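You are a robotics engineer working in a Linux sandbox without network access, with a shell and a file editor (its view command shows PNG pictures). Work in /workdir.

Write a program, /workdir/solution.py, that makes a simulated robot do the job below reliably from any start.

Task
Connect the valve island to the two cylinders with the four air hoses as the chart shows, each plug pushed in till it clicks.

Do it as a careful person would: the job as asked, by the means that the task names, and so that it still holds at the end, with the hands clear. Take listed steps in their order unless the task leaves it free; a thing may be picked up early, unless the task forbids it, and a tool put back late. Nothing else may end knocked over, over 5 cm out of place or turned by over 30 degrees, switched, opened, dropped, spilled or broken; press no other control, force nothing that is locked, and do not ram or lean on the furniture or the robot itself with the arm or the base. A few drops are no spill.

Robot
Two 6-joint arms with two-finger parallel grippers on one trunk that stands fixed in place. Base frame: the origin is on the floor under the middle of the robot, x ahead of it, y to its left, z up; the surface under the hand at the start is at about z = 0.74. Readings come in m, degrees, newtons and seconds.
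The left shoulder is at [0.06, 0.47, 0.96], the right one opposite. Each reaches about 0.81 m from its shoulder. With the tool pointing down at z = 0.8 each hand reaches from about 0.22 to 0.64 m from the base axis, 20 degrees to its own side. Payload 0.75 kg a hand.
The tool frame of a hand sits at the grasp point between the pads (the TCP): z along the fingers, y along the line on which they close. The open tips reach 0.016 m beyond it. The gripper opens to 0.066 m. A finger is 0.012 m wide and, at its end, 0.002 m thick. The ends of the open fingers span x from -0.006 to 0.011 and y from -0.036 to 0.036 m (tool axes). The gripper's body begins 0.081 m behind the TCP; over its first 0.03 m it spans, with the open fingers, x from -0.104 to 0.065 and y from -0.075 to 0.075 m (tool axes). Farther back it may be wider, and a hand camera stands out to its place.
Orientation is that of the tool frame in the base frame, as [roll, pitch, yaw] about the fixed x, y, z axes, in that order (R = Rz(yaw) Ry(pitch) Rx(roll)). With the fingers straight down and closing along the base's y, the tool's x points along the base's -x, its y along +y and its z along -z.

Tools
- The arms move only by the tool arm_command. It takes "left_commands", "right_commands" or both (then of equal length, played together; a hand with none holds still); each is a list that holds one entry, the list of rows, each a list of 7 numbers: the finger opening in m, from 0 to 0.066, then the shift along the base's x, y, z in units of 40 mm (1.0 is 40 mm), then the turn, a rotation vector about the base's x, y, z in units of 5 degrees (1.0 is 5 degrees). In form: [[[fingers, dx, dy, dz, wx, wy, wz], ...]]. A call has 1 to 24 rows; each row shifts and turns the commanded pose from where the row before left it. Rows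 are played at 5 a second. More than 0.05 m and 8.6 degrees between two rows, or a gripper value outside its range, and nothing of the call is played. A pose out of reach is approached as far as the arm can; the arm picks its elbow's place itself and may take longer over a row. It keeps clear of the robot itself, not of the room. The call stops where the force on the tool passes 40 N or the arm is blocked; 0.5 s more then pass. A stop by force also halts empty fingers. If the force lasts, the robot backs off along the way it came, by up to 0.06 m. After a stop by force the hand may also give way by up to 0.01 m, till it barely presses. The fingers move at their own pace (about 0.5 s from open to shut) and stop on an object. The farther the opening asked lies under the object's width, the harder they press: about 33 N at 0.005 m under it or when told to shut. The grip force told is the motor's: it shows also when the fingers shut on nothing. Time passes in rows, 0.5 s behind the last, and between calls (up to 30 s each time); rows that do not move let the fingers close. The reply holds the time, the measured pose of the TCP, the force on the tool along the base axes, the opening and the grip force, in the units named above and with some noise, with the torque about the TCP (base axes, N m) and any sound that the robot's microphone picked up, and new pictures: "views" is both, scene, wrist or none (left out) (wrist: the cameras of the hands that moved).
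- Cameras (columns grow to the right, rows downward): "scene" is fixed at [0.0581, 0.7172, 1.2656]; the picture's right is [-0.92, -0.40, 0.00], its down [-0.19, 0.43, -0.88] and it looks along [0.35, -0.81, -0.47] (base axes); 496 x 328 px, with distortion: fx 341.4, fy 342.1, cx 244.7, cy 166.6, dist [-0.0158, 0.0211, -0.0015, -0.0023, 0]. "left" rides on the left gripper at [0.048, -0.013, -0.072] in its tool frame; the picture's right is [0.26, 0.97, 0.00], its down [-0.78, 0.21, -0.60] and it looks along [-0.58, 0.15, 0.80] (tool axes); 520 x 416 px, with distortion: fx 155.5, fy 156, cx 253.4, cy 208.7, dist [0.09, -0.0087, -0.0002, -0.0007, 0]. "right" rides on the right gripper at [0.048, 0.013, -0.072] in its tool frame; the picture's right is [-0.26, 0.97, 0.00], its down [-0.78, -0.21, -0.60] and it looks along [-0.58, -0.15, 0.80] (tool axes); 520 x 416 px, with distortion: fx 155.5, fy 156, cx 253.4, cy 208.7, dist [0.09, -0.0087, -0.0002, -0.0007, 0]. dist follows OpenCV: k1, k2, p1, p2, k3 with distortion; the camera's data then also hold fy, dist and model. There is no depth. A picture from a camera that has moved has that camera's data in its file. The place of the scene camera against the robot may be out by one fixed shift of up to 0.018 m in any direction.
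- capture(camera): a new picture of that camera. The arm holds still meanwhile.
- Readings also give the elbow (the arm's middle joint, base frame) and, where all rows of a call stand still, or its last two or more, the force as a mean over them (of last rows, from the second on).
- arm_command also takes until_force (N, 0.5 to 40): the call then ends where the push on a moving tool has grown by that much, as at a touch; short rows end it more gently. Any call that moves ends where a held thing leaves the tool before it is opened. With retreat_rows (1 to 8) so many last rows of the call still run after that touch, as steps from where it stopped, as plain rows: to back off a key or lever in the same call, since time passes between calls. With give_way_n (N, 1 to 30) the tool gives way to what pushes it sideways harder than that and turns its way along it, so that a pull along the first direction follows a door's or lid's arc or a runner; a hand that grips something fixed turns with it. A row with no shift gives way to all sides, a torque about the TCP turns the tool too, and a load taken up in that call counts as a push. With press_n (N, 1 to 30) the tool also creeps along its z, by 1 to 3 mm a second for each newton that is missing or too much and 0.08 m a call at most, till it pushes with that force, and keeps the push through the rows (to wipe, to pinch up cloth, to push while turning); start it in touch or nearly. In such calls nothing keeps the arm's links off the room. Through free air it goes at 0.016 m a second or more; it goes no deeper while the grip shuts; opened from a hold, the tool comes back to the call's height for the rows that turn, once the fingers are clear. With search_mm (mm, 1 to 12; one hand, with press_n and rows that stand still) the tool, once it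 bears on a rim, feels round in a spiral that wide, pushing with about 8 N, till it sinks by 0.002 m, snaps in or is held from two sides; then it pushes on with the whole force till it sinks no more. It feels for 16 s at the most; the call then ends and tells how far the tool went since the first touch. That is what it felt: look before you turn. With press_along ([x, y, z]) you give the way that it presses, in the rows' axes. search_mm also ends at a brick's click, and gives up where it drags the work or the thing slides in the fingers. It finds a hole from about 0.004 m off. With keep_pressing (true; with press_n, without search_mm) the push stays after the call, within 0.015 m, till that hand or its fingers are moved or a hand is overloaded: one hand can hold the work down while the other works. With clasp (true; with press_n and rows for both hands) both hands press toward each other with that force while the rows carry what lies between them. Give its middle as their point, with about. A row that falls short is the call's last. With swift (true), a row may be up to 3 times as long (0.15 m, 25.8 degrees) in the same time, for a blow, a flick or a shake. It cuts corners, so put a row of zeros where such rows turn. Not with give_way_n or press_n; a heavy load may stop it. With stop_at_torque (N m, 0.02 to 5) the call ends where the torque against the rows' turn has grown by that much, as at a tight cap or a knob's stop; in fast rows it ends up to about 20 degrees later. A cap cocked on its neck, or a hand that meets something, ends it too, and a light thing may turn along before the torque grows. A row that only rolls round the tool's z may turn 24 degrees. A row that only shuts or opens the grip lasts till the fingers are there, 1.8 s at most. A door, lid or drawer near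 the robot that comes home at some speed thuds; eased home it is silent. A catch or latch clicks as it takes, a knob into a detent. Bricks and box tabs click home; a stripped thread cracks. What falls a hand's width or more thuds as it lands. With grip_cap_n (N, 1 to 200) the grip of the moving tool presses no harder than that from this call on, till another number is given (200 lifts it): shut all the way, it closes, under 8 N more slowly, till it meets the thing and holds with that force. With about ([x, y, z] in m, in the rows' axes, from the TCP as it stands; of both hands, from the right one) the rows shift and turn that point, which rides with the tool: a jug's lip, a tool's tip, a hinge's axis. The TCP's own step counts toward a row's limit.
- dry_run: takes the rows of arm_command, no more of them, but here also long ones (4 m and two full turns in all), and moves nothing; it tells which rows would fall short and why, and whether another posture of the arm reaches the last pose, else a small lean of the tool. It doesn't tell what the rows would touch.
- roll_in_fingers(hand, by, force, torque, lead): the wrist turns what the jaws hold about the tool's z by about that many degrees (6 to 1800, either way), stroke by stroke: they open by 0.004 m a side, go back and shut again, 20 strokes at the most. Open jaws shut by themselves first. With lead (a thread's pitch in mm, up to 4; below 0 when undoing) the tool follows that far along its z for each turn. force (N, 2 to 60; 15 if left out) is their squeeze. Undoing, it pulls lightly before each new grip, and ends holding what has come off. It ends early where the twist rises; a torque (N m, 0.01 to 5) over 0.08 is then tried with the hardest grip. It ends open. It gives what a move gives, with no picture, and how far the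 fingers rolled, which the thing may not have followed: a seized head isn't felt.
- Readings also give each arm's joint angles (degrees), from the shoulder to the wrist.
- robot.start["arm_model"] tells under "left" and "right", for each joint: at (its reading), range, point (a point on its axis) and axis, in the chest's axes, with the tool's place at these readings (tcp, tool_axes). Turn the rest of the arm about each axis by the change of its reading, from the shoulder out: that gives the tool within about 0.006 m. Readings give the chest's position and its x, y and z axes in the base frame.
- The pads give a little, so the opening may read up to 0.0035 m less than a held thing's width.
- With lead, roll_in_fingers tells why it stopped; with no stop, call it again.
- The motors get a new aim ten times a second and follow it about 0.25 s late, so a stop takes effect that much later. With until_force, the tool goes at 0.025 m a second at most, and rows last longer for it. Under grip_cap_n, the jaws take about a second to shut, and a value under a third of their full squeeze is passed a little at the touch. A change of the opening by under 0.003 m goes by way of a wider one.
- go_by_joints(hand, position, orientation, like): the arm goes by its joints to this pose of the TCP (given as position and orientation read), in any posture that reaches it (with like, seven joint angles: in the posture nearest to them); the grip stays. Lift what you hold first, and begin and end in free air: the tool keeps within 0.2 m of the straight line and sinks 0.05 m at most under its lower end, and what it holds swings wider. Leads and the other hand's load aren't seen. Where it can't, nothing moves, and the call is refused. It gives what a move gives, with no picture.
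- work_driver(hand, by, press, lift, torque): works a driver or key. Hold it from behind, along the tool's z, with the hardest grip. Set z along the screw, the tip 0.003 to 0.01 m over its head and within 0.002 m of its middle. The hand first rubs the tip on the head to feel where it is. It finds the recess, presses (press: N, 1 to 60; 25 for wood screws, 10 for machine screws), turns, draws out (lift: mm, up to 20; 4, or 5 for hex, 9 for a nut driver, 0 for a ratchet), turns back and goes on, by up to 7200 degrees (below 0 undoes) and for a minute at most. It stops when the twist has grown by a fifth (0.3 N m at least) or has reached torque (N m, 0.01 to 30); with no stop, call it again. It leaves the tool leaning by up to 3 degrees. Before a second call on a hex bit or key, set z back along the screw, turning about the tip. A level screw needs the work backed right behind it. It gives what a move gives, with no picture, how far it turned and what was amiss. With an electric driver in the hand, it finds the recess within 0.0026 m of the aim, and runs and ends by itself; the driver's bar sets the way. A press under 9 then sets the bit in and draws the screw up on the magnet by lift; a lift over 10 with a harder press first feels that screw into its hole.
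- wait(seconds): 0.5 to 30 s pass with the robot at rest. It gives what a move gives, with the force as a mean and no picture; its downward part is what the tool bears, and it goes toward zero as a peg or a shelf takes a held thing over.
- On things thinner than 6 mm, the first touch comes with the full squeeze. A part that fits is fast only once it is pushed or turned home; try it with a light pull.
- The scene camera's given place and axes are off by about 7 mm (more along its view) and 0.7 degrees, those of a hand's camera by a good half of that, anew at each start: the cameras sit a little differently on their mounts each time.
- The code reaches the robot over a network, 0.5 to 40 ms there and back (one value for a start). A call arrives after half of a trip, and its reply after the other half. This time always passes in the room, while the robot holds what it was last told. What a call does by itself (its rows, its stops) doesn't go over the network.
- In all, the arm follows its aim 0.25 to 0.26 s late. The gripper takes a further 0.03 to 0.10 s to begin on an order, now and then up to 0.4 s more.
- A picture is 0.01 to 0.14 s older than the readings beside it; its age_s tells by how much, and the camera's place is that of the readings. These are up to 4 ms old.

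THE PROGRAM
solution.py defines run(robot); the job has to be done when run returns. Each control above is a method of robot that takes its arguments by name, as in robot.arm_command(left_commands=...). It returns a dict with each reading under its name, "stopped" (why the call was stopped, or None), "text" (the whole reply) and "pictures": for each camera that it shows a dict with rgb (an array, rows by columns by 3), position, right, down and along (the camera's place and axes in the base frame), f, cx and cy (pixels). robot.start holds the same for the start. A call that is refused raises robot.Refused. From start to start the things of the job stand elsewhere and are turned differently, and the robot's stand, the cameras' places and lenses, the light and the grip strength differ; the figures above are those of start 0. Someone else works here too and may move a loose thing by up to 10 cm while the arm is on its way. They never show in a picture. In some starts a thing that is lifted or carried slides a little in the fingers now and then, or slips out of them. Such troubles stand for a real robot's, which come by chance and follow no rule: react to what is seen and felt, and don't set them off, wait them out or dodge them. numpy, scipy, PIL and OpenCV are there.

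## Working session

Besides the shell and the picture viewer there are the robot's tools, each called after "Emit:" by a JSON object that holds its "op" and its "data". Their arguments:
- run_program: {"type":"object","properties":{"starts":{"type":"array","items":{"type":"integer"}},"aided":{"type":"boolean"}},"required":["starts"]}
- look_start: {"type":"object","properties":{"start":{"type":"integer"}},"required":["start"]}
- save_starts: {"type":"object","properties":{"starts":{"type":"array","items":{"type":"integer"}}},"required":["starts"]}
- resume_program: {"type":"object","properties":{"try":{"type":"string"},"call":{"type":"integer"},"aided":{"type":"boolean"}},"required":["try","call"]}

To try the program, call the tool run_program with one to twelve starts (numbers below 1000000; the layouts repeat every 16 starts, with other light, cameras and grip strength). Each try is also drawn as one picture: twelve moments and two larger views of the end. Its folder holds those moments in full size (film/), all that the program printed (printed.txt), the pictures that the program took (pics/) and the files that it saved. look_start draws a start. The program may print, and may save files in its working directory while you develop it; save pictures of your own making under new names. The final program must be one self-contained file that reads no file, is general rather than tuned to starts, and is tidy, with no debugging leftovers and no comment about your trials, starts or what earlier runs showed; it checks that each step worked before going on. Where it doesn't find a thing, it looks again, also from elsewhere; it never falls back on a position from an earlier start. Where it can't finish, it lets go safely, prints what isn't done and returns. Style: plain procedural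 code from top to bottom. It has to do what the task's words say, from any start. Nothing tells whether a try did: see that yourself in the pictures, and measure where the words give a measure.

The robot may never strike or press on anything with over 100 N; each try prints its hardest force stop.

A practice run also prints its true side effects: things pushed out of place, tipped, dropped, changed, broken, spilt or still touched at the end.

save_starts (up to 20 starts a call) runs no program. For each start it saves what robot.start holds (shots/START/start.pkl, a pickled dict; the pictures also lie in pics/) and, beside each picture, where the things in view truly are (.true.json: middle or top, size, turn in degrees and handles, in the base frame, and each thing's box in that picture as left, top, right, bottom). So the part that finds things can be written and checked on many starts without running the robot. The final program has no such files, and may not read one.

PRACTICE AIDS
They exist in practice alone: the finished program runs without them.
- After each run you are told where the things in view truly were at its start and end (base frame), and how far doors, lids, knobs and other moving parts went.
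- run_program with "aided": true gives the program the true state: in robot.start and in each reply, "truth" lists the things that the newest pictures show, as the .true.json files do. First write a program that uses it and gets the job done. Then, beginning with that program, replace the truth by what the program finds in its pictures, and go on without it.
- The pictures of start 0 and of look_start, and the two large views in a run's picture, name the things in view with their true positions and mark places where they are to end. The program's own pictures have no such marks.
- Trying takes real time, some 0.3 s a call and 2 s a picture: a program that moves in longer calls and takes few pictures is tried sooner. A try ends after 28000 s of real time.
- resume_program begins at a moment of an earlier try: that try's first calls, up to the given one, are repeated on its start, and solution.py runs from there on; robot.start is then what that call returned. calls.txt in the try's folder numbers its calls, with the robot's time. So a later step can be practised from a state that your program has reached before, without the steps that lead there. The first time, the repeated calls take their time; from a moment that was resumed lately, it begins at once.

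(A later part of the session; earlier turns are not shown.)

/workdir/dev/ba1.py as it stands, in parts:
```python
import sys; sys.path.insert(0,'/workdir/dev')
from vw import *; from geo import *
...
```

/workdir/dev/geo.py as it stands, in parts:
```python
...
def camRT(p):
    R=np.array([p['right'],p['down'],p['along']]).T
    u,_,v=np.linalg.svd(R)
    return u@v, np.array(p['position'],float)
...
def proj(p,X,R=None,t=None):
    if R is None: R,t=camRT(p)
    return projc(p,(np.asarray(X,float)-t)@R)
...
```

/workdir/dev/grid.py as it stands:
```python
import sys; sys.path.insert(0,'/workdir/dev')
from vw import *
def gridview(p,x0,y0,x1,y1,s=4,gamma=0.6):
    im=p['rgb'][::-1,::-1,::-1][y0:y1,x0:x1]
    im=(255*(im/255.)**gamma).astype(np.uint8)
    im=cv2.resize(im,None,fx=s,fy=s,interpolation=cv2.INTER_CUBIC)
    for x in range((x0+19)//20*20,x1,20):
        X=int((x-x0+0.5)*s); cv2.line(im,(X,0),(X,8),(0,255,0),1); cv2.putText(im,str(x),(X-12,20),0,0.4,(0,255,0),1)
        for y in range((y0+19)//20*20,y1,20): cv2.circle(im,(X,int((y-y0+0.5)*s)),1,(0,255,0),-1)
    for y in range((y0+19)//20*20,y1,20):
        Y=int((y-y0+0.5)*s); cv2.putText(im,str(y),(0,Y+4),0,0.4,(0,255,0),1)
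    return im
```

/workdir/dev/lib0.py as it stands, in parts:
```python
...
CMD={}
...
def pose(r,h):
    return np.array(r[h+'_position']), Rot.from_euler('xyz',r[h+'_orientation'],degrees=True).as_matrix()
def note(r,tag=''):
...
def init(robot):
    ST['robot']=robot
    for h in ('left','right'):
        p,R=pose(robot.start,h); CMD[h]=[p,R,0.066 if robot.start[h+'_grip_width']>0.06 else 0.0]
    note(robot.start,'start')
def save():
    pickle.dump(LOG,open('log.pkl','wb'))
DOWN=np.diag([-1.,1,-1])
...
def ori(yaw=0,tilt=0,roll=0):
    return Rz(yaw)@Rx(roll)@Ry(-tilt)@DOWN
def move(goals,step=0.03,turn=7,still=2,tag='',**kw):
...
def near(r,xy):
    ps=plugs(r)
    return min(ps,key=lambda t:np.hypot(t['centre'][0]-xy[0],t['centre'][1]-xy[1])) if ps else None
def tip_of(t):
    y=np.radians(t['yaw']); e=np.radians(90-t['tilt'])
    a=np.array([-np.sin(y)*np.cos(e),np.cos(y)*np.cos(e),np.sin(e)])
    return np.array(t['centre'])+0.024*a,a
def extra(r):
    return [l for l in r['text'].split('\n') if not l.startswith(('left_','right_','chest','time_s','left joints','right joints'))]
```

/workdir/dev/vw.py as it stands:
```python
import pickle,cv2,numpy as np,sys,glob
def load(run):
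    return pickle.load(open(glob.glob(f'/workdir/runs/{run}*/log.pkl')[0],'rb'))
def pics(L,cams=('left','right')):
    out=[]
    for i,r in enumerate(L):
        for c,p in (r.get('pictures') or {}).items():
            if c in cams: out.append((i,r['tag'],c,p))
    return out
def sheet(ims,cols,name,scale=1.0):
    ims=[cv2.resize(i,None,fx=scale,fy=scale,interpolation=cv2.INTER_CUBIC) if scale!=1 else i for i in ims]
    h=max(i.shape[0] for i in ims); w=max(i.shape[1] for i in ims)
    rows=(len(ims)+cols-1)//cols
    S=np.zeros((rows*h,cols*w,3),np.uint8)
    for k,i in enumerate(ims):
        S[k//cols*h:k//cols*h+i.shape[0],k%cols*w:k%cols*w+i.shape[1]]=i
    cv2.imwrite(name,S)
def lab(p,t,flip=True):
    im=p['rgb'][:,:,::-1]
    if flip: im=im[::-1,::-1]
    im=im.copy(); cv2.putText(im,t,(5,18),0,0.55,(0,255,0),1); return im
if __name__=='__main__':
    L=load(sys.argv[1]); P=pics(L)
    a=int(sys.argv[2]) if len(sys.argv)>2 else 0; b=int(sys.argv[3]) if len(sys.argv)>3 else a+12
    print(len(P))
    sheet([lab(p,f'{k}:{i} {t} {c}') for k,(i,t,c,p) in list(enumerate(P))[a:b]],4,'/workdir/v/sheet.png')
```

View /workdir/v/b.png

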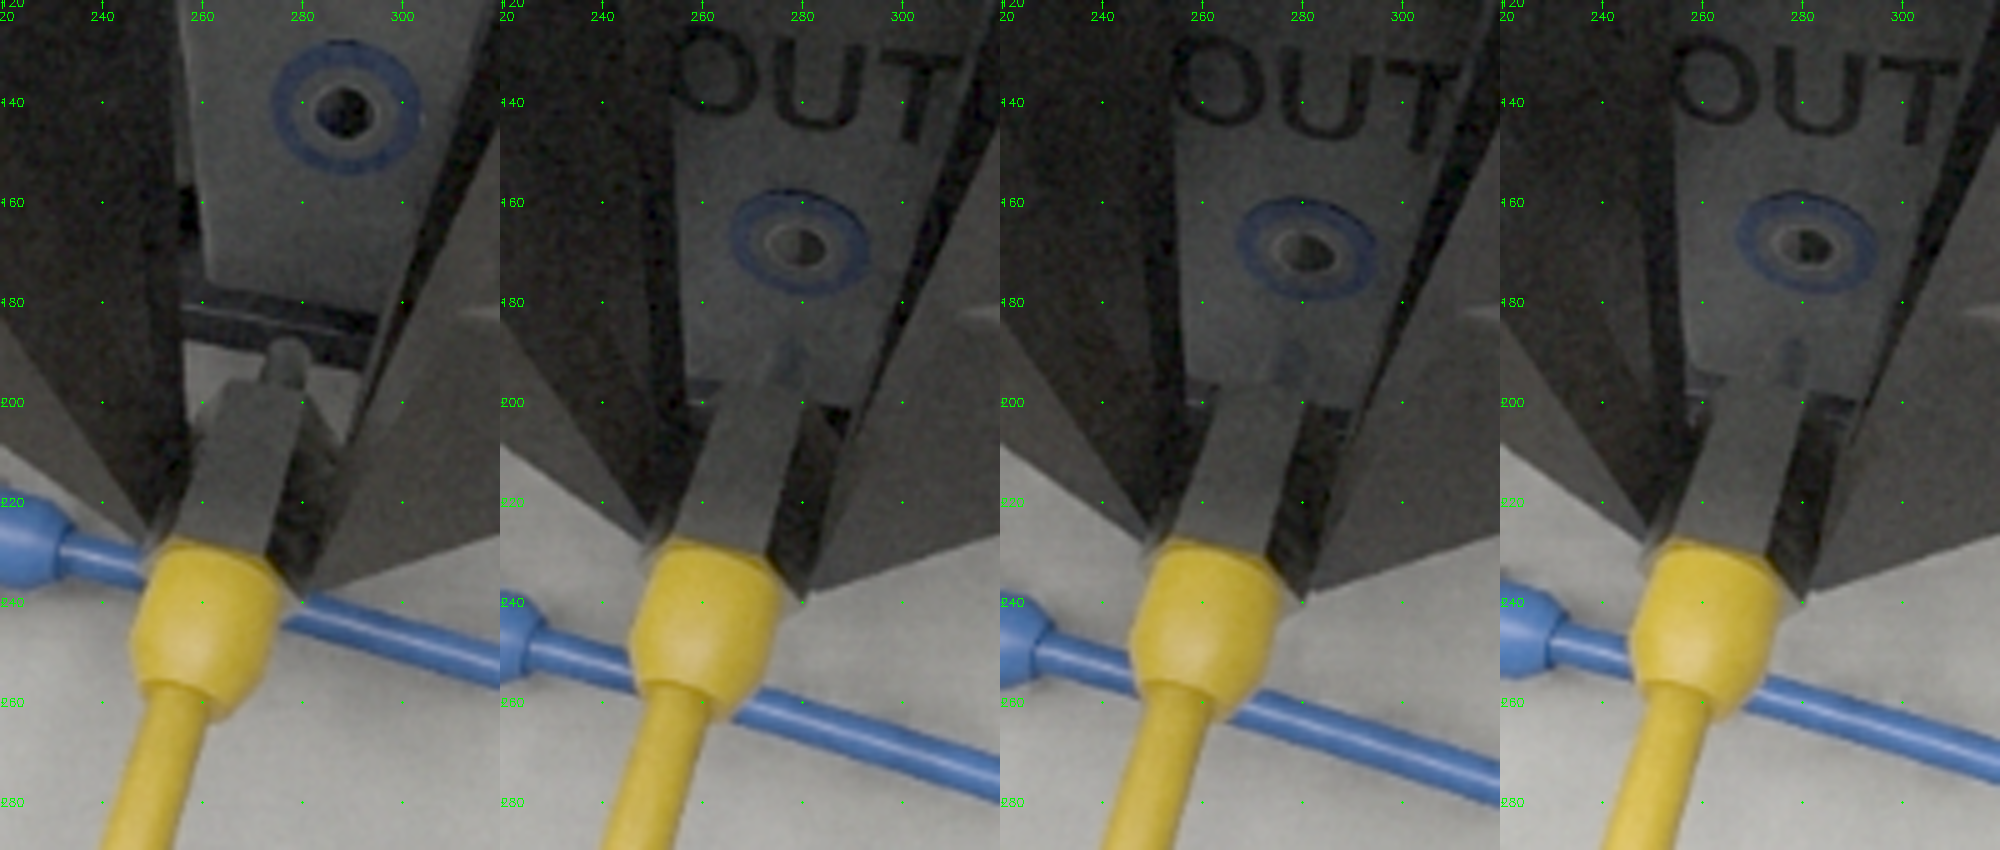

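```bash
cd /workdir; cat > dev/fing.py <<'EOF'
import sys; sys.path.insert(0,'/workdir/dev')
from vw import *; from geo import *
L=load('003'); P=pics(L)
ims=[]
for k,yy in ((21,.033),(21,-.033),(20,-.033),(20,.033)):
    i,t,h,p=P[k]; r=L[i]
    Rt=Rot.from_euler('xyz',r[h+'_orientation'],degrees=True).as_matrix(); pt=np.array(r[h+'_position'])
    R,t=camRT(p); Rc=Rt.T@R; tc=Rt.T@(t-pt); print(np.round(Rc,4),np.round(tc,4))
    s=7
    xs=np.arange(-60*s,40*s)/s/1000; zs=np.arange(-85*s,30*s)/s/1000
    X,Z=np.meshgrid(xs,zs)
    uv=proj(p,np.stack([X,X*0+yy,Z],-1),Rc,tc).astype(np.float32)
    im=cv2.remap(p['rgb'][:,:,::-1].copy(),uv[...,0],uv[...,1],cv2.INTER_CUBIC)
    im=(255*(im/255.)**.45).astype(np.uint8)
    for x in range(-60,40,10):
        cv2.putText(im,str(x),((x+60)*s,12),0,.4,(0,255,0))
        for z in range(-80,30,10): cv2.circle(im,((x+60)*s,(z+85)*s),2,(0,255,0),-1); cv2.putText(im,str(z),(0,(z+85)*s),0,.4,(0,255,0))
    ims.append(im)
sheet(ims,2,'/workdir/v/a.png',0.8)
EOF
python3 dev/fing.py
cat > dev/kin.py <<'EOF'
import numpy as np
from scipy.spatial.transform import Rotation as Rot
IDX=[0,1,3,4,5,6]
def fk(m,q,chest=np.array([0,0,.96])):
    R=np.eye(3); t=np.zeros(3); ax=[]; pt=[]
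    for j,k in enumerate(IDX):
        a=np.array(m['axis'][k]); a=a/np.linalg.norm(a); p=np.array(m['point'][k])
        ax.append(R@a); pt.append(R@p+t)
        Q=Rot.from_rotvec(a*(q[j]-np.radians(m['at'][k]))).as_matrix()
        t=t+R@(p-Q@p); R=R@Q
    tcp=R@np.array(m['tcp'])+t
    T=np.array(m['tool_axes']).T; u,_,v=np.linalg.svd(T); T=u@v
    J=np.array([np.r_[np.cross(a,tcp-p),a] for a,p in zip(ax,pt)]).T
    return tcp+chest,R@T,J,np.array(pt)+chest,np.array(ax)
def ik(m,p,R,q):
    q=np.array(q,float)
    for i in range(40):
        pp,RR,J,_,_=fk(m,q); e=np.r_[p-pp,Rot.from_matrix(R@RR.T).as_rotvec()]
        if np.abs(e).max()<1e-7: break
        d=np.linalg.solve(J.T@J+1e-6*np.eye(6),J.T@e); q+=d*min(1,.3/np.abs(d).max())
    return q
EOF
cat > dev/stiff.py <<'EOF'
import sys; sys.path.insert(0,'/workdir/dev')
from vw import *; from kin import *
np.set_printoptions(suppress=True,linewidth=200,precision=2)
M=pickle.load(open('/workdir/shots/0/start.pkl','rb'))['arm_model']
for run in ('003','005'):
  L=load(run); qp=None
  for r in L:
    h='left'
    if h+'_position' not in r or r['stopped']: continue
    q0=np.radians(np.array(r[h+'_joint angles'])[IDX]); p=np.array(r[h+'_position']); R=Rot.from_euler('xyz',r[h+'_orientation'],degrees=True).as_matrix()
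    pp,RR,J,_,_=fk(M[h],q0)
    q=ik(M[h],p,R,q0); qc=ik(M[h],*r['cmd'][h][:2],q0)
    F=np.r_[r.get(h+'_mean force',r[h+'_contact_force']),r[h+'_moment']]
    print(r['tag'][:5].ljust(5),'fk',(pp-p)*1000,'dq',np.degrees(q-(q if qp is None else qp)).round(1),'lag',np.degrees(qc-q),'tau',-J.T@F); qp=q
EOF
python3 dev/stiff.py
```

```text
[[ 2.547e-01 -7.761e-01 -5.769e-01]
 [ 9.670e-01  2.047e-01  1.516e-01]
 [ 4.000e-04 -5.965e-01  8.026e-01]] [ 0.0482 -0.0124 -0.0724]
[[ 2.547e-01 -7.761e-01 -5.769e-01]
 [ 9.670e-01  2.047e-01  1.516e-01]
 [ 4.000e-04 -5.965e-01  8.026e-01]] [ 0.0482 -0.0124 -0.0724]
[[-2.567e-01 -7.749e-01 -5.776e-01]
 [ 9.665e-01 -2.059e-01 -1.532e-01]
 [-2.000e-04 -5.976e-01  8.018e-01]] [ 0.0476  0.0131 -0.0721]
[[-2.567e-01 -7.749e-01 -5.776e-01]
 [ 9.665e-01 -2.059e-01 -1.532e-01]
 [-2.000e-04 -5.976e-01  8.018e-01]] [ 0.0476  0.0131 -0.0721]
start fk [0.08 0.08 0.23] dq [0. 0. 0. 0. 0. 0.] lag [0. 0. 0. 0. 0. 0.] tau [ 0.    0.01 -0.17 -0.01 -0.15  0.  ]
still fk [0.32 0.11 0.24] dq [ 0.  -0.   0.  -0.1  0.   0. ] lag [-0.    0.01 -0.02  0.14 -0.01 -0.02] tau [0.1  0.21 0.34 0.02 0.08 0.04]
still fk [ 0.06  0.43 -0.18] dq [ 0.  0.  0. -0. -0.  0.] lag [-0.    0.01 -0.04  0.14  0.01 -0.02] tau [ 0.03  0.21  0.46 -0.03  0.18  0.04]
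a     fk [ 0.15 -0.1   0.58] dq [-11.9 -11.8  21.1   0.3  -9.5 -11.8] lag [-0.04 -0.57  0.59 -0.07 -0.74 -0.02] tau [-0.06  0.05  2.27 -0.03  1.32 -0.05]
b     fk [-0.22 -0.04  0.12] dq [ -7.3  12.1 -12.9  12.8  21.2  -8. ] lag [-0.09  0.76 -0.57  0.05  0.13 -0.3 ] tau [-0.37 -0.29 -2.16  0.19 -1.06 -0.01]
c     fk [-0.23  0.11 -0.57] dq [ -1.6   1.5  19.2 -19.3 -50.7   3.1] lag [ 0.01  0.88  0.02 -0.72 -0.46  0.59] tau [ 0.06  1.14  1.12  0.04  0.13 -0.03]
d     fk [-0.16  0.37  0.09] dq [  0.1   5.5   3.3 -13.2 -16.7  11.7] lag [ 0.24  1.   -0.32 -1.22  0.21  1.41] tau [ 0.22  1.11  0.93  0.08  0.08 -0.02]
e     fk [-0.19 -0.34  0.09] dq [ 12.5   9.5 -15.9  -1.3   9.8  11.3] lag [ 0.14  0.92 -1.32 -0.45  0.82  0.76] tau [ 0.36 -0.14 -2.01 -0.15 -1.04 -0.04]
f     fk [-0.02 -0.58  0.39] dq [-0.   0.  -0.1  0.   0.1 -0.1] lag [ 0.14  0.89 -1.22 -0.48  0.75  0.81] tau [ 0.34 -0.25 -2.04 -0.13 -1.05  0.  ]
g     fk [-0.16 -0.54  0.74] dq [ 6.6  5.9 -8.5 -2.1 -5.5 11.2] lag [ 0.11  0.8  -1.49 -0.13  0.44  0.21] tau [ 0.28  0.09 -2.05 -0.22 -1.31 -0.06]
h     fk [-0.11  0.14  0.25] dq [  3.9   7.6 -12.4   5.2  -2.7   2.3] lag [-0.13  0.57 -1.49  0.75  0.44 -0.76] tau [ 0.11 -0.04 -2.23 -0.09 -1.48  0.02]
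i     fk [-0.01 -0.52  0.4 ] dq [-2.1 -0.4  3.3  4.6 -4.3 -6.9] lag [-3.53  0.02 -0.6   0.05  0.45 -1.62] tau [-4.52  2.87  2.8  -0.67  1.18 -0.15]
f     fk [0.24 0.06 0.46] dq [-13.8 -46.8  49.   -4.7  13.4 -14. ] lag [ 0.07  0.18  0.25 -1.08 -0.17  0.8 ] tau [-0.27 -0.09  1.99  0.07  1.34 -0.02]
g     fk [ 0.14 -0.06  0.03] dq [ 0.  -0.1  0.1 -0.1  0.1  0.1] lag [ 0.04  0.24  0.16 -0.96 -0.23  0.67] tau [-0.42 -0.2   1.8  -0.01  1.27 -0.02]
h     fk [-0.66  0.23 -0.39] dq [-0.1  0.  -0.   0.  -0.  -0.1] lag [ 0.1   0.2   0.18 -0.97 -0.2   0.73] tau [-0.38 -0.27  1.49  0.01  1.11  0.01]
f     fk [-0.28 -0.04  0.2 ] dq [ 0.  -0.1  0.1 -0.  -0.   0. ] lag [ 0.09  0.26  0.11 -0.97 -0.19  0.72] tau [-0.16 -0.27  1.31  0.03  0.94 -0.04]
j     fk [-0.18  0.06  0.09] dq [-6.4  8.7 -2.3 16.3  8.4 72. ] lag [-1.1   0.84  0.13  1.8  -1.08 -2.09] tau [-0.05  0.31 -0.42 -0.02 -0.23 -0.  ]
k     fk [ 0.13 -0.04 -0.3 ] dq [  6.6  18.4  -9.3 -12.    9.4  34.7] lag [-0.72  0.71 -0.28  0.75 -1.43 -0.81] tau [ 0.13 -0.42 -2.06 -0.09 -0.9   0.02]
start fk [-0.28  0.3  -0.47] dq [0. 0. 0. 0. 0. 0.] lag [0. 0. 0. 0. 0. 0.] tau [ 0.06 -0.73 -2.54 -0.02 -1.35 -0.02]
level fk [-0.24 -0.4   0.3 ] dq [-1.5  2.7 -4.9  4.2  7.  -3.7] lag [-0.03 -0.17 -1.28  0.11  0.86  0.5 ] tau [-0.11 -0.82 -2.76  0.13 -1.53  0.05]
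servo fk [-0.05  0.06 -0.31] dq [-0.7  0.8 -3.7  0.1  3.  -0.3] lag [-0.03 -0.12 -1.39 -0.12  0.83  0.42] tau [ 0.01 -0.67 -2.84  0.07 -1.68 -0.04]
servo fk [-0.12  0.01  0.18] dq [-0.   0.1 -0.2 -0.   0.1  0. ] lag [-0.2  -0.18 -1.34 -0.14  0.85  0.26] tau [-0.07 -1.02 -3.03  0.05 -1.73 -0.02]
servo fk [0.22 0.16 0.42] dq [-0.2  0.  -0.  -0.   0.1 -0.1] lag [-0.15 -0.32 -1.18 -0.13  0.82  0.3 ] tau [-0.25 -0.45 -2.43 -0.07 -1.46 -0.04]
push  fk [ 0.27 -0.04 -0.11] dq [-0.   0.4 -0.8  0.   1.   0.4] lag [-0.45 -0.03 -1.8  -0.22  0.47 -0.33] tau [-0.74 -0.31 -4.39 -0.16 -2.84 -0.14]
push  fk [ 0.15 -0.06  0.15] dq [ 0.   0.5 -1.  -0.   1.3 -0.1] lag [-0.79  0.18 -2.22 -0.23 -0.16 -0.54] tau [-1.07  0.64 -6.29 -0.24 -4.4  -0.16]
push  fk [0.3  0.15 0.04] dq [ 0.   0.8 -1.8  0.   2.6 -0.1] lag [-1.45  0.88 -3.31 -0.36 -1.26 -1.  ] tau [-0.53 -1.   -4.18 -0.08 -2.55 -0.07]
push  fk [ 0.38  0.12 -0.1 ] dq [-0.   0.6 -1.1  0.   1.5 -0.1] lag [-1.76  1.05 -3.69 -0.42 -1.98 -1.15] tau [-0.94  0.49 -6.07 -0.17 -4.38 -0.07]
push  fk [-0.06  0.21 -0.14] dq [-0.1  0.6 -1.1  0.1  1.4 -0.2] lag [-2.02  1.25 -4.14 -0.55 -2.62 -1.21] tau [-1.45  1.29 -7.83 -0.29 -5.96 -0.1 ]
```

View /workdir/v/a.png

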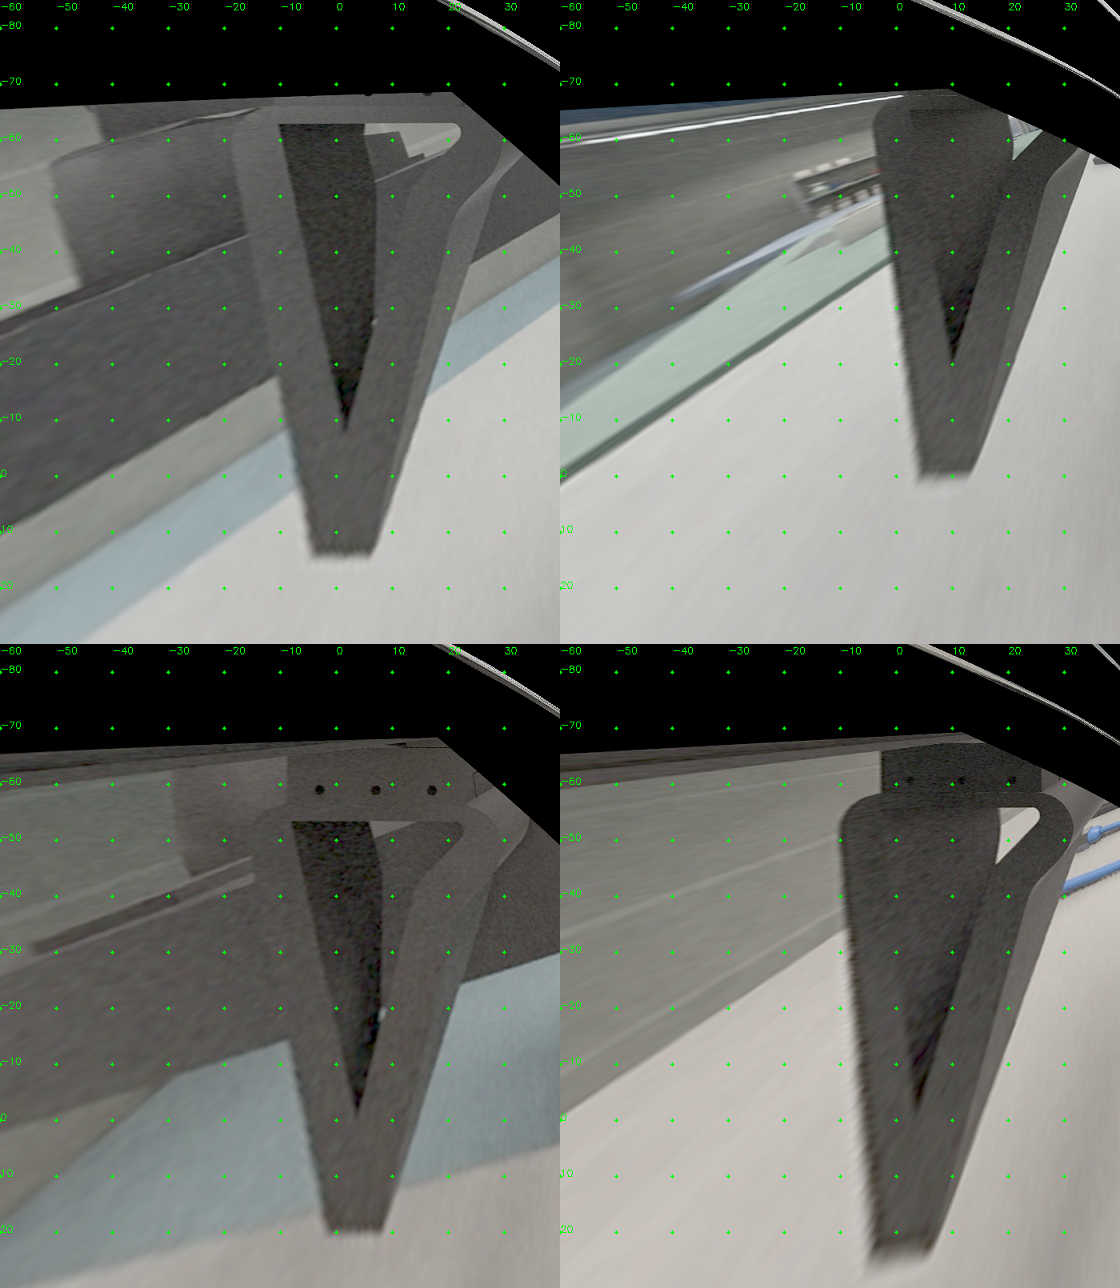

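```bash
cd /workdir; sed -i "s/e=np.radians(90-t\['tilt'\])/e=np.radians(t['tilt']-90)/" dev/lib0.py
cat > dev/e3.py <<'EOF'
def run(robot):
    init(robot)
    h='left'
    try:
        CMD[h]=[np.array([0.43,0.175,0.785]),ori(0,0),0.0]
        port=np.array([0.4575,0.180,0.7867])
        r=move({h:(None,ori(0,6),None)},tag='level',views='wrist')
        for i in range(6):
            t=near(r,pose(r,h)[0]); tip,a=tip_of(t); e=port-[0.004,0,0]-tip
            print('tip',np.round(tip,4),t['yaw'],t['tilt'],'e',np.round(e*1000,1))
            if np.abs(e[1:]).max()<0.0008: break
            r=move({h:(CMD[h][0]+e,None,None)},tag='servo',views='wrist')
        for i in range(12):
            t0=time.time()
            r=move({h:(CMD[h][0]+[0.003,0,0],None,None)},step=0.0015,tag='push',views='wrist')
            t=near(r,pose(r,h)[0]); tip,a=tip_of(t)
            print('   tip',np.round((tip-port)*1000,1),t['yaw'],t['tilt'],pose(r,h)[0],r.get(h+'_mean force'),extra(r),round(time.time()-t0,1))
            if np.linalg.norm(r[h+'_contact_force'])>28: break
    finally:
        save()
EOF
cat dev/lib0.py dev/e3.py > solution.py
```

```text
(no output)
```

Emit:
{"op": "resume_program", "data": {"try": "runs/004_start0", "call": 14, "aided": true}}

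```text
start 0: the program ran to its end; ended at 56 s after 18 calls; force stops 0; side effects: yellow hose a is still touched; yellow hose b is still touched; picture: runs/006_start0/film.png
truly, at the start (base frame, m): blue hose middle [0.417, -0.058, 0.744]; hose plug middle [0.418, 0.232, 0.748], turned 0.0 degrees; hose plug middle [0.417, -0.348, 0.748], turned 180.0 degrees; yellow hose middle [0.346, 0.045, 0.748]; hose plug middle [0.324, 0.318, 0.748], turned 20.0 degrees; hose plug middle [0.222, -0.194, 0.748], turned 133.0 degrees; blue hose middle [0.355, -0.09, 0.746]; hose plug middle [0.286, 0.19, 0.748], turned 21.0 degrees; hose plug middle [0.37, -0.377, 0.748], turned 171.0 degrees; yellow hose middle [0.301, -0.003, 0.744]; hose plug middle [0.384, 0.274, 0.748], turned -14.0 degrees; hose plug middle [0.26, -0.285, 0.748], turned -177.0 degrees; air line chart middle [0.726, 0.056, 0.898], turned -97.0 degrees
truly, at the end (base frame, m): blue hose middle [0.417, -0.058, 0.744]; hose plug middle [0.418, 0.232, 0.748], turned 0.0 degrees; hose plug middle [0.417, -0.348, 0.748], turned 180.0 degrees; yellow hose middle [0.247, 0.042, 0.752]; hose plug middle [0.441, 0.171, 0.787], turned -91.0 degrees; hose plug middle [0.24, -0.209, 0.748], turned -157.0 degrees; blue hose middle [0.354, -0.09, 0.746]; hose plug middle [0.285, 0.19, 0.748], turned 19.0 degrees; hose plug middle [0.37, -0.377, 0.748], turned 171.0 degrees; yellow hose middle [0.3, -0.008, 0.753]; hose plug middle [0.383, 0.268, 0.748], turned -19.0 degrees; hose plug middle [0.261, -0.288, 0.787], turned -174.0 degrees; air line chart middle [0.726, 0.056, 0.898], turned -97.0 degrees
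2.02] [] 3.9
push left t 42.3 cmd [0.4445 0.172  0.8116] err mm [ -6.5   3.6 -11. ] rot [ 0.7  0.8 -0.4] F [-5.6, 3.5, -1.5] w 0.0165 q [39.5, 35.0, 0.0, 90.0, -4.9, 51.6, 41.9] 
   tip [2.5 0.  5.3] -90.0 90 [0.438  0.1756 0.8006] [-5.34, 3.75, -0.56] [] 3.4
push left t 43.8 cmd [0.4475 0.172  0.8116] err mm [-5.7  2.7 -8.3] rot [ 0.5  0.6 -0.6] F [-6.0, 6.3, 0.5] w 0.0165 q [39.3, 35.0, 0.0, 89.3, -4.8, 51.9, 41.5] 
   tip [6.5 0.  8.3] -90.0 90 [0.4418 0.1747 0.8033] [-6.58, 5.32, 0.57] [] 3.8
push left t 45.3 cmd [0.4505 0.172  0.8116] err mm [-7.8  1.9 -9. ] rot [ 0.6  0.9 -0.5] F [-9.0, 6.8, 1.4] w 0.0165 q [39.2, 35.5, 0.0, 88.6, -4.6, 52.4, 41.3] 
   tip [ 7.5 -1.   7.3] -90.0 90 [0.4427 0.1739 0.8026] [-9.34, 6.41, 1.72] [] 3.8
push left t 46.9 cmd [0.4535 0.172  0.8116] err mm [-10.7   1.5  -9.5] rot [ 0.8  1.2 -0.6] F [-11.6, 6.6, 1.4] w 0.0165 q [39.2, 35.8, 0.0, 88.1, -4.5, 52.9, 41.1] 
   tip [ 7.5 -2.   5.9] -90.0 89 [0.4428 0.1735 0.8021] [-11.34, 7.49, 1.39] [] 3.2
push left t 48.4 cmd [0.4565 0.172  0.8116] err mm [-13.6   0.4 -10.3] rot [ 0.9  1.5 -0.7] F [-13.2, 8.5, 2.4] w 0.0165 q [39.3, 36.2, 0.0, 87.6, -4.3, 53.4, 41.0] 
   tip [ 7.5 -3.   5.9] -90.0 89 [0.4429 0.1724 0.8013] [-13.55, 7.83, 1.86] [] 3.8
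push left t 49.9 cmd [0.4595 0.172  0.8116] err mm [-16.7  -1.2 -11.4] rot [ 1.   1.8 -0.9] F [-15.7, 9.1, 1.6] w 0.0165 q [39.4, 36.6, 0.0, 87.0, -4.1, 53.9, 40.8] 
   tip [ 7.5 -4.4  4.9] -91.0 89 [0.4428 0.1708 0.8002] [-16.52, 8.89, 2.79] [] 3.7
push left t 51.4 cmd [0.4625 0.172  0.8116] err mm [-19.4  -2.  -12.2] rot [ 1.1  2.2 -0.9] F [-18.3, 8.9, 3.8] w 0.0165 q [39.4, 37.0, 0.0, 86.4, -4.0, 54.4, 40.6] 
   tip [ 7.5 -6.4  3.9] -91.0 89 [0.4431 0.17   0.7994] [-18.65, 9.53, 3.2] [] 3.4
push left t 53.0 cmd [0.4655 0.172  0.8116] err mm [-22.2  -3.5 -13.5] rot [ 1.3  2.6 -1. ] F [-21.5, 9.4, 4.2] w 0.0165 q [39.5, 37.5, 0.0, 85.7, -3.8, 55.0, 40.5] 
   tip [ 7.5 -7.   2.9] -90.0 89 [0.4433 0.1685 0.7981] [-20.37, 10.4, 3.75] [] 3.4
push left t 54.5 cmd [0.4685 0.172  0.8116] err mm [-24.8  -4.4 -14.6] rot [ 1.5  2.9 -1.2] F [-22.9, 11.7, 3.8] w 0.0165 q [39.5, 38.0, 0.0, 85.1, -3.7, 55.5, 40.2] 
   tip [ 7.5 -8.   2.3] -90.0 90 [0.4437 0.1676 0.797 ] [-23.03, 11.56, 3.52] [] 3.7
push left t 56.0 cmd [0.4715 0.172  0.8116] err mm [-27.6  -5.3 -16.4] rot [ 1.6  3.2 -1.3] F [-24.8, 12.0, 1.9] w 0.0165 q [39.5, 38.5, 0.0, 84.5, -3.6, 55.9, 40.1] 
   tip [ 7.5 -9.4  1.1] -91.0 92 [0.4439 0.1667 0.7952] [-24.66, 11.89, 2.87] [] 4.2
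```

```bash
cd /workdir; cut -c1-230 runs/006_start0/printed.txt; python3 -c "
import sys; sys.path.insert(0,'dev')
from grid import *
L=load('006'); P=pics(L); n=len(P)
cv2.imwrite('v/b.png',np.hstack([gridview(P[k][3],220,120,320,290,5) for k in (3,n-5,n-3,n-1)]))
"
```

```text
level left t 32.0 cmd [0.43  0.175 0.785] err mm [ -5.1   3.6 -15.9] rot [ 1.1  1.4 -0.5] F [7.3, -5.9, -5.0] w 0.0165 q [40.2, 37.2, 0.0, 93.2, -5.2, 46.9, 43.1] 
tip [0.447  0.184  0.7596] -90.0 89 e [ 6.5 -4.  27.1]
servo left t 33.2 cmd [0.4365 0.171  0.8121] err mm [ -8.7   5.6 -20.1] rot [ 1.5  1.7 -0.5] F [-0.9, 1.5, -4.6] w 0.0165 q [40.2, 35.2, 0.0, 91.5, -5.0, 51.0, 42.7] 
tip [0.45   0.182  0.7826] -90.0 89 e [ 3.5 -2.   4.1]
servo left t 34.3 cmd [0.44   0.169  0.8162] err mm [ -7.7   5.6 -18.5] rot [ 1.3  1.5 -0.5] F [-1.8, 0.9, -4.5] w 0.0165 q [40.1, 35.2, 0.0, 90.3, -4.9, 52.0, 42.4] 
tip [0.455  0.179  0.7886] -90.0 89 e [-1.5  1.  -1.9]
servo left t 35.4 cmd [0.4385 0.17   0.8144] err mm [ -6.    4.5 -16.5] rot [ 1.3  1.4 -0.5] F [4.6, -3.7, -2.3] w 0.0165 q [40.1, 35.2, 0.0, 90.3, -4.9, 52.0, 42.4] 
tip [0.455  0.179  0.7886] -90.0 89 e [-1.5  1.  -1.9]
servo left t 36.6 cmd [0.437  0.171  0.8125] err mm [ -4.5   3.3 -15.4] rot [ 1.1  1.3 -0.5] F [8.5, -6.6, -2.5] w 0.0165 q [40.1, 35.1, 0.0, 90.5, -4.9, 51.5, 42.5] 
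tip [0.455  0.179  0.7876] -90.0 89 e [-1.5  1.  -0.9]
servo left t 37.7 cmd [0.4355 0.172  0.8116] err mm [ -4.7   3.7 -16.2] rot [ 1.2  1.4 -0.5] F [7.8, -6.7, -4.2] w 0.0165 q [40.1, 35.1, 0.0, 91.0, -4.9, 51.2, 42.5] 
tip [0.453  0.18   0.7866] -90.0 89 e [0.5 0.  0.1]
push left t 39.2 cmd [0.4385 0.172  0.8116] err mm [ -7.3   4.1 -16. ] rot [ 1.2  1.4 -0.4] F [0.8, -1.1, -2.8] w 0.0165 q [40.0, 35.1, 0.0, 91.0, -4.9, 51.2, 42.4] 
   tip [-4.5  1.  -0.1] -90.0 89 [0.4312 0.1761 0.7956] [0.7, -0.86, -3.02] [] 3.3
push left t 40.8 cmd [0.4415 0.172  0.8116] err mm [ -7.3   3.6 -14.1] rot [ 0.9  1.1 -0.4] F [-3.6, 2.5, -1.8] w 0.0165 q [39.8, 35.0, 0.0, 90.6, -4.9, 51.3, 42.2] 
   tip [-0.5  0.   2.3] -90.0 90 [0.4342 0.1756 0.7975] [-4.0, 3.22, -2.02] [] 3.9
push left t 42.3 cmd [0.4445 0.172  0.8116] err mm [ -6.5   3.6 -11. ] rot [ 0.7  0.8 -0.4] F [-5.6, 3.5, -1.5] w 0.0165 q [39.5, 35.0, 0.0, 90.0, -4.9, 51.6, 41.9] 
   tip [2.5 0.  5.3] -90.0 90 [0.438  0.1756 0.8006] [-5.34, 3.75, -0.56] [] 3.4
push left t 43.8 cmd [0.4475 0.172  0.8116] err mm [-5.7  2.7 -8.3] rot [ 0.5  0.6 -0.6] F [-6.0, 6.3, 0.5] w 0.0165 q [39.3, 35.0, 0.0, 89.3, -4.8, 51.9, 41.5] 
   tip [6.5 0.  8.3] -90.0 90 [0.4418 0.1747 0.8033] [-6.58, 5.32, 0.57] [] 3.8
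push left t 45.3 cmd [0.4505 0.172  0.8116] err mm [-7.8  1.9 -9. ] rot [ 0.6  0.9 -0.5] F [-9.0, 6.8, 1.4] w 0.0165 q [39.2, 35.5, 0.0, 88.6, -4.6, 52.4, 41.3] 
   tip [ 7.5 -1.   7.3] -90.0 90 [0.4427 0.1739 0.8026] [-9.34, 6.41, 1.72] [] 3.8
push left t 46.9 cmd [0.4535 0.172  0.8116] err mm [-10.7   1.5  -9.5] rot [ 0.8  1.2 -0.6] F [-11.6, 6.6, 1.4] w 0.0165 q [39.2, 35.8, 0.0, 88.1, -4.5, 52.9, 41.1] 
   tip [ 7.5 -2.   5.9] -90.0 89 [0.4428 0.1735 0.8021] [-11.34, 7.49, 1.39] [] 3.2
push left t 48.4 cmd [0.4565 0.172  0.8116] err mm [-13.6   0.4 -10.3] rot [ 0.9  1.5 -0.7] F [-13.2, 8.5, 2.4] w 0.0165 q [39.3, 36.2, 0.0, 87.6, -4.3, 53.4, 41.0] 
   tip [ 7.5 -3.   5.9] -90.0 89 [0.4429 0.1724 0.8013] [-13.55, 7.83, 1.86] [] 3.8
push left t 49.9 cmd [0.4595 0.172  0.8116] err mm [-16.7  -1.2 -11.4] rot [ 1.   1.8 -0.9] F [-15.7, 9.1, 1.6] w 0.0165 q [39.4, 36.6, 0.0, 87.0, -4.1, 53.9, 40.8] 
   tip [ 7.5 -4.4  4.9] -91.0 89 [0.4428 0.1708 0.8002] [-16.52, 8.89, 2.79] [] 3.7
push left t 51.4 cmd [0.4625 0.172  0.8116] err mm [-19.4  -2.  -12.2] rot [ 1.1  2.2 -0.9] F [-18.3, 8.9, 3.8] w 0.0165 q [39.4, 37.0, 0.0, 86.4, -4.0, 54.4, 40.6] 
   tip [ 7.5 -6.4  3.9] -91.0 89 [0.4431 0.17   0.7994] [-18.65, 9.53, 3.2] [] 3.4
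push left t 53.0 cmd [0.4655 0.172  0.8116] err mm [-22.2  -3.5 -13.5] rot [ 1.3  2.6 -1. ] F [-21.5, 9.4, 4.2] w 0.0165 q [39.5, 37.5, 0.0, 85.7, -3.8, 55.0, 40.5] 
   tip [ 7.5 -7.   2.9] -90.0 89 [0.4433 0.1685 0.7981] [-20.37, 10.4, 3.75] [] 3.4
push left t 54.5 cmd [0.4685 0.172  0.8116] err mm [-24.8  -4.4 -14.6] rot [ 1.5  2.9 -1.2] F [-22.9, 11.7, 3.8] w 0.0165 q [39.5, 38.0, 0.0, 85.1, -3.7, 55.5, 40.2] 
   tip [ 7.5 -8.   2.3] -90.0 90 [0.4437 0.1676 0.797 ] [-23.03, 11.56, 3.52] [] 3.7
push left t 56.0 cmd [0.4715 0.172  0.8116] err mm [-27.6  -5.3 -16.4] rot [ 1.6  3.2 -1.3] F [-24.8, 12.0, 1.9] w 0.0165 q [39.5, 38.5, 0.0, 84.5, -3.6, 55.9, 40.1] 
   tip [ 7.5 -9.4  1.1] -91.0 92 [0.4439 0.1667 0.7952] [-24.66, 11.89, 2.87] [] 4.2
```

View /workdir/v/b.png

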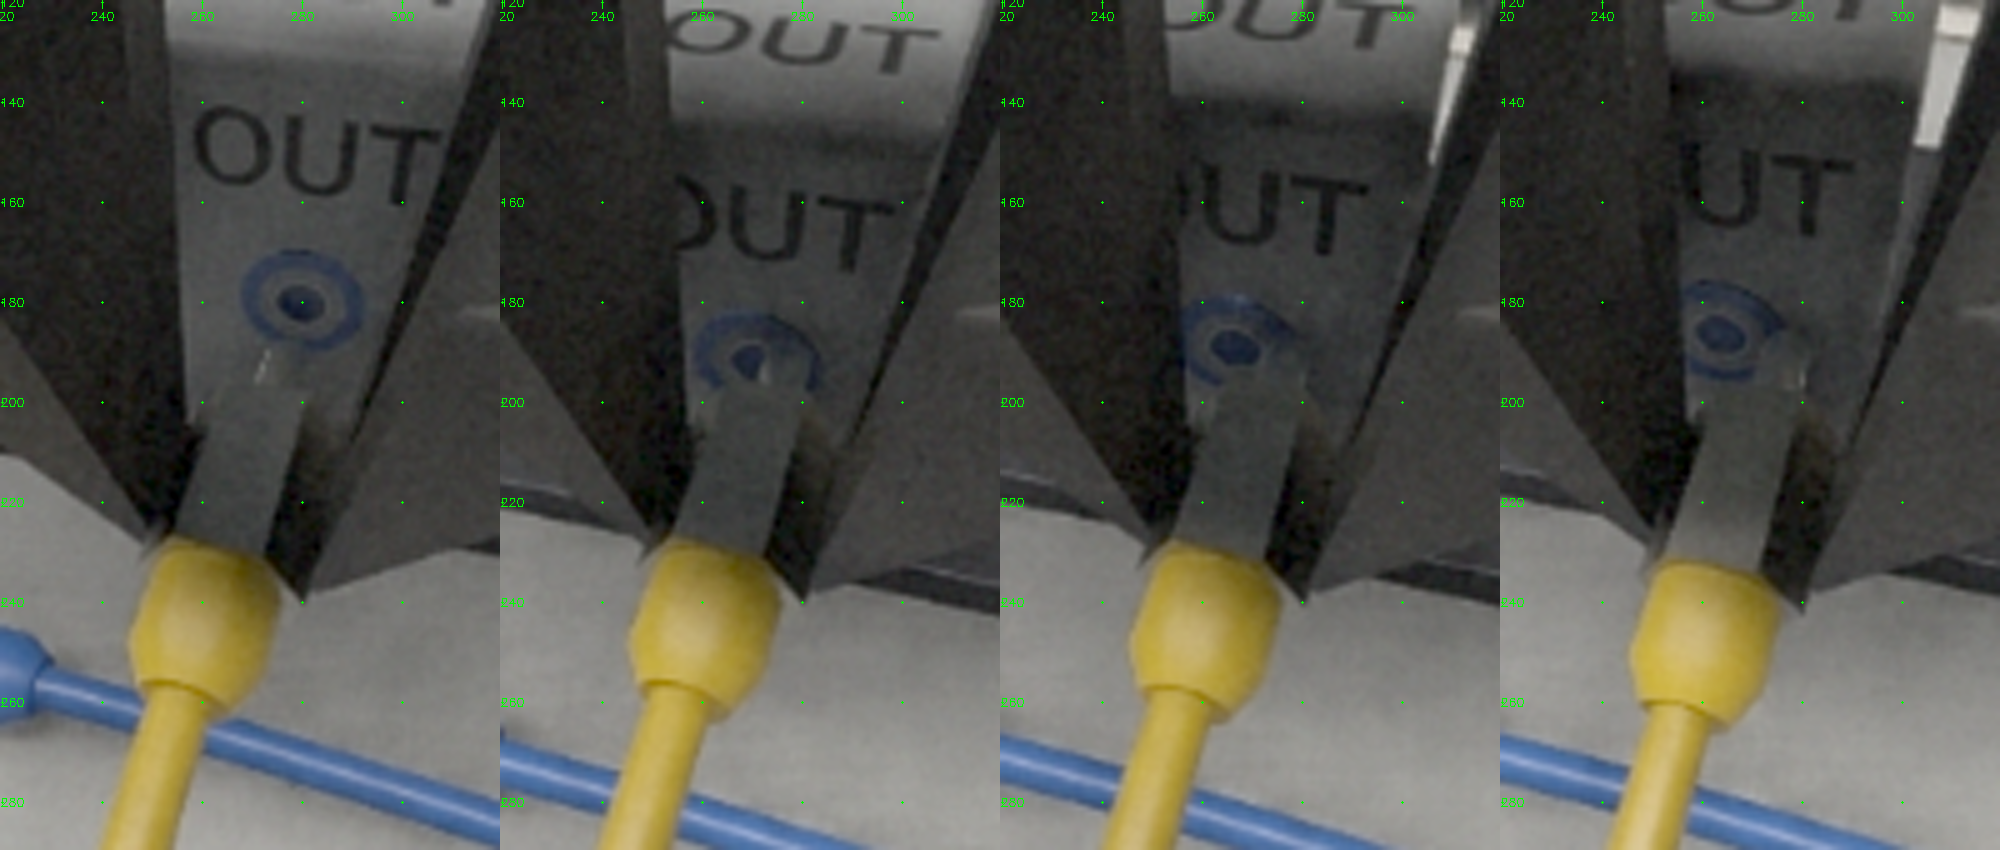

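```bash
cd /workdir; cat > dev/e4.py <<'EOF'
def run(robot):
    init(robot)
    M=robot.start['arm_model']
    try:
        for h in CMD: CMD[h][1]=DOWN.copy()
        r=move({'left':([0.41,0.12,0.83],ori(0,20),0.016),'right':([0.41,-0.30,0.83],ori(0,20),0.016)},tag='go')
        q0={h:ik(M[h],CMD[h][0],CMD[h][1],np.radians(np.array(r[h+'_joint angles'])[IDX])) for h in CMD}
        seq=list(np.arange(0,2.01,.25))+list(np.arange(1.75,-2.01,-.25))+list(np.arange(-1.75,2.01,.25))+[0,2,-2,2,-2,0,0,0]
        sg=np.array([1,1,1,1,-1,1.])
        for s in seq:
            goals={}
            for h in CMD:
                p,R,_,_,_=fk(M[h],q0[h]+np.radians(s*sg)); goals[h]=(p,R,None)
            t0=time.time()
            r=move(goals,still=0,step=0.045,turn=8,tag='s%.2f'%s)
        print('real',time.time()-t0)
    finally:
        save()
EOF
cat dev/lib0.py dev/kin.py dev/e4.py > solution.py
```

```text
(no output)
```

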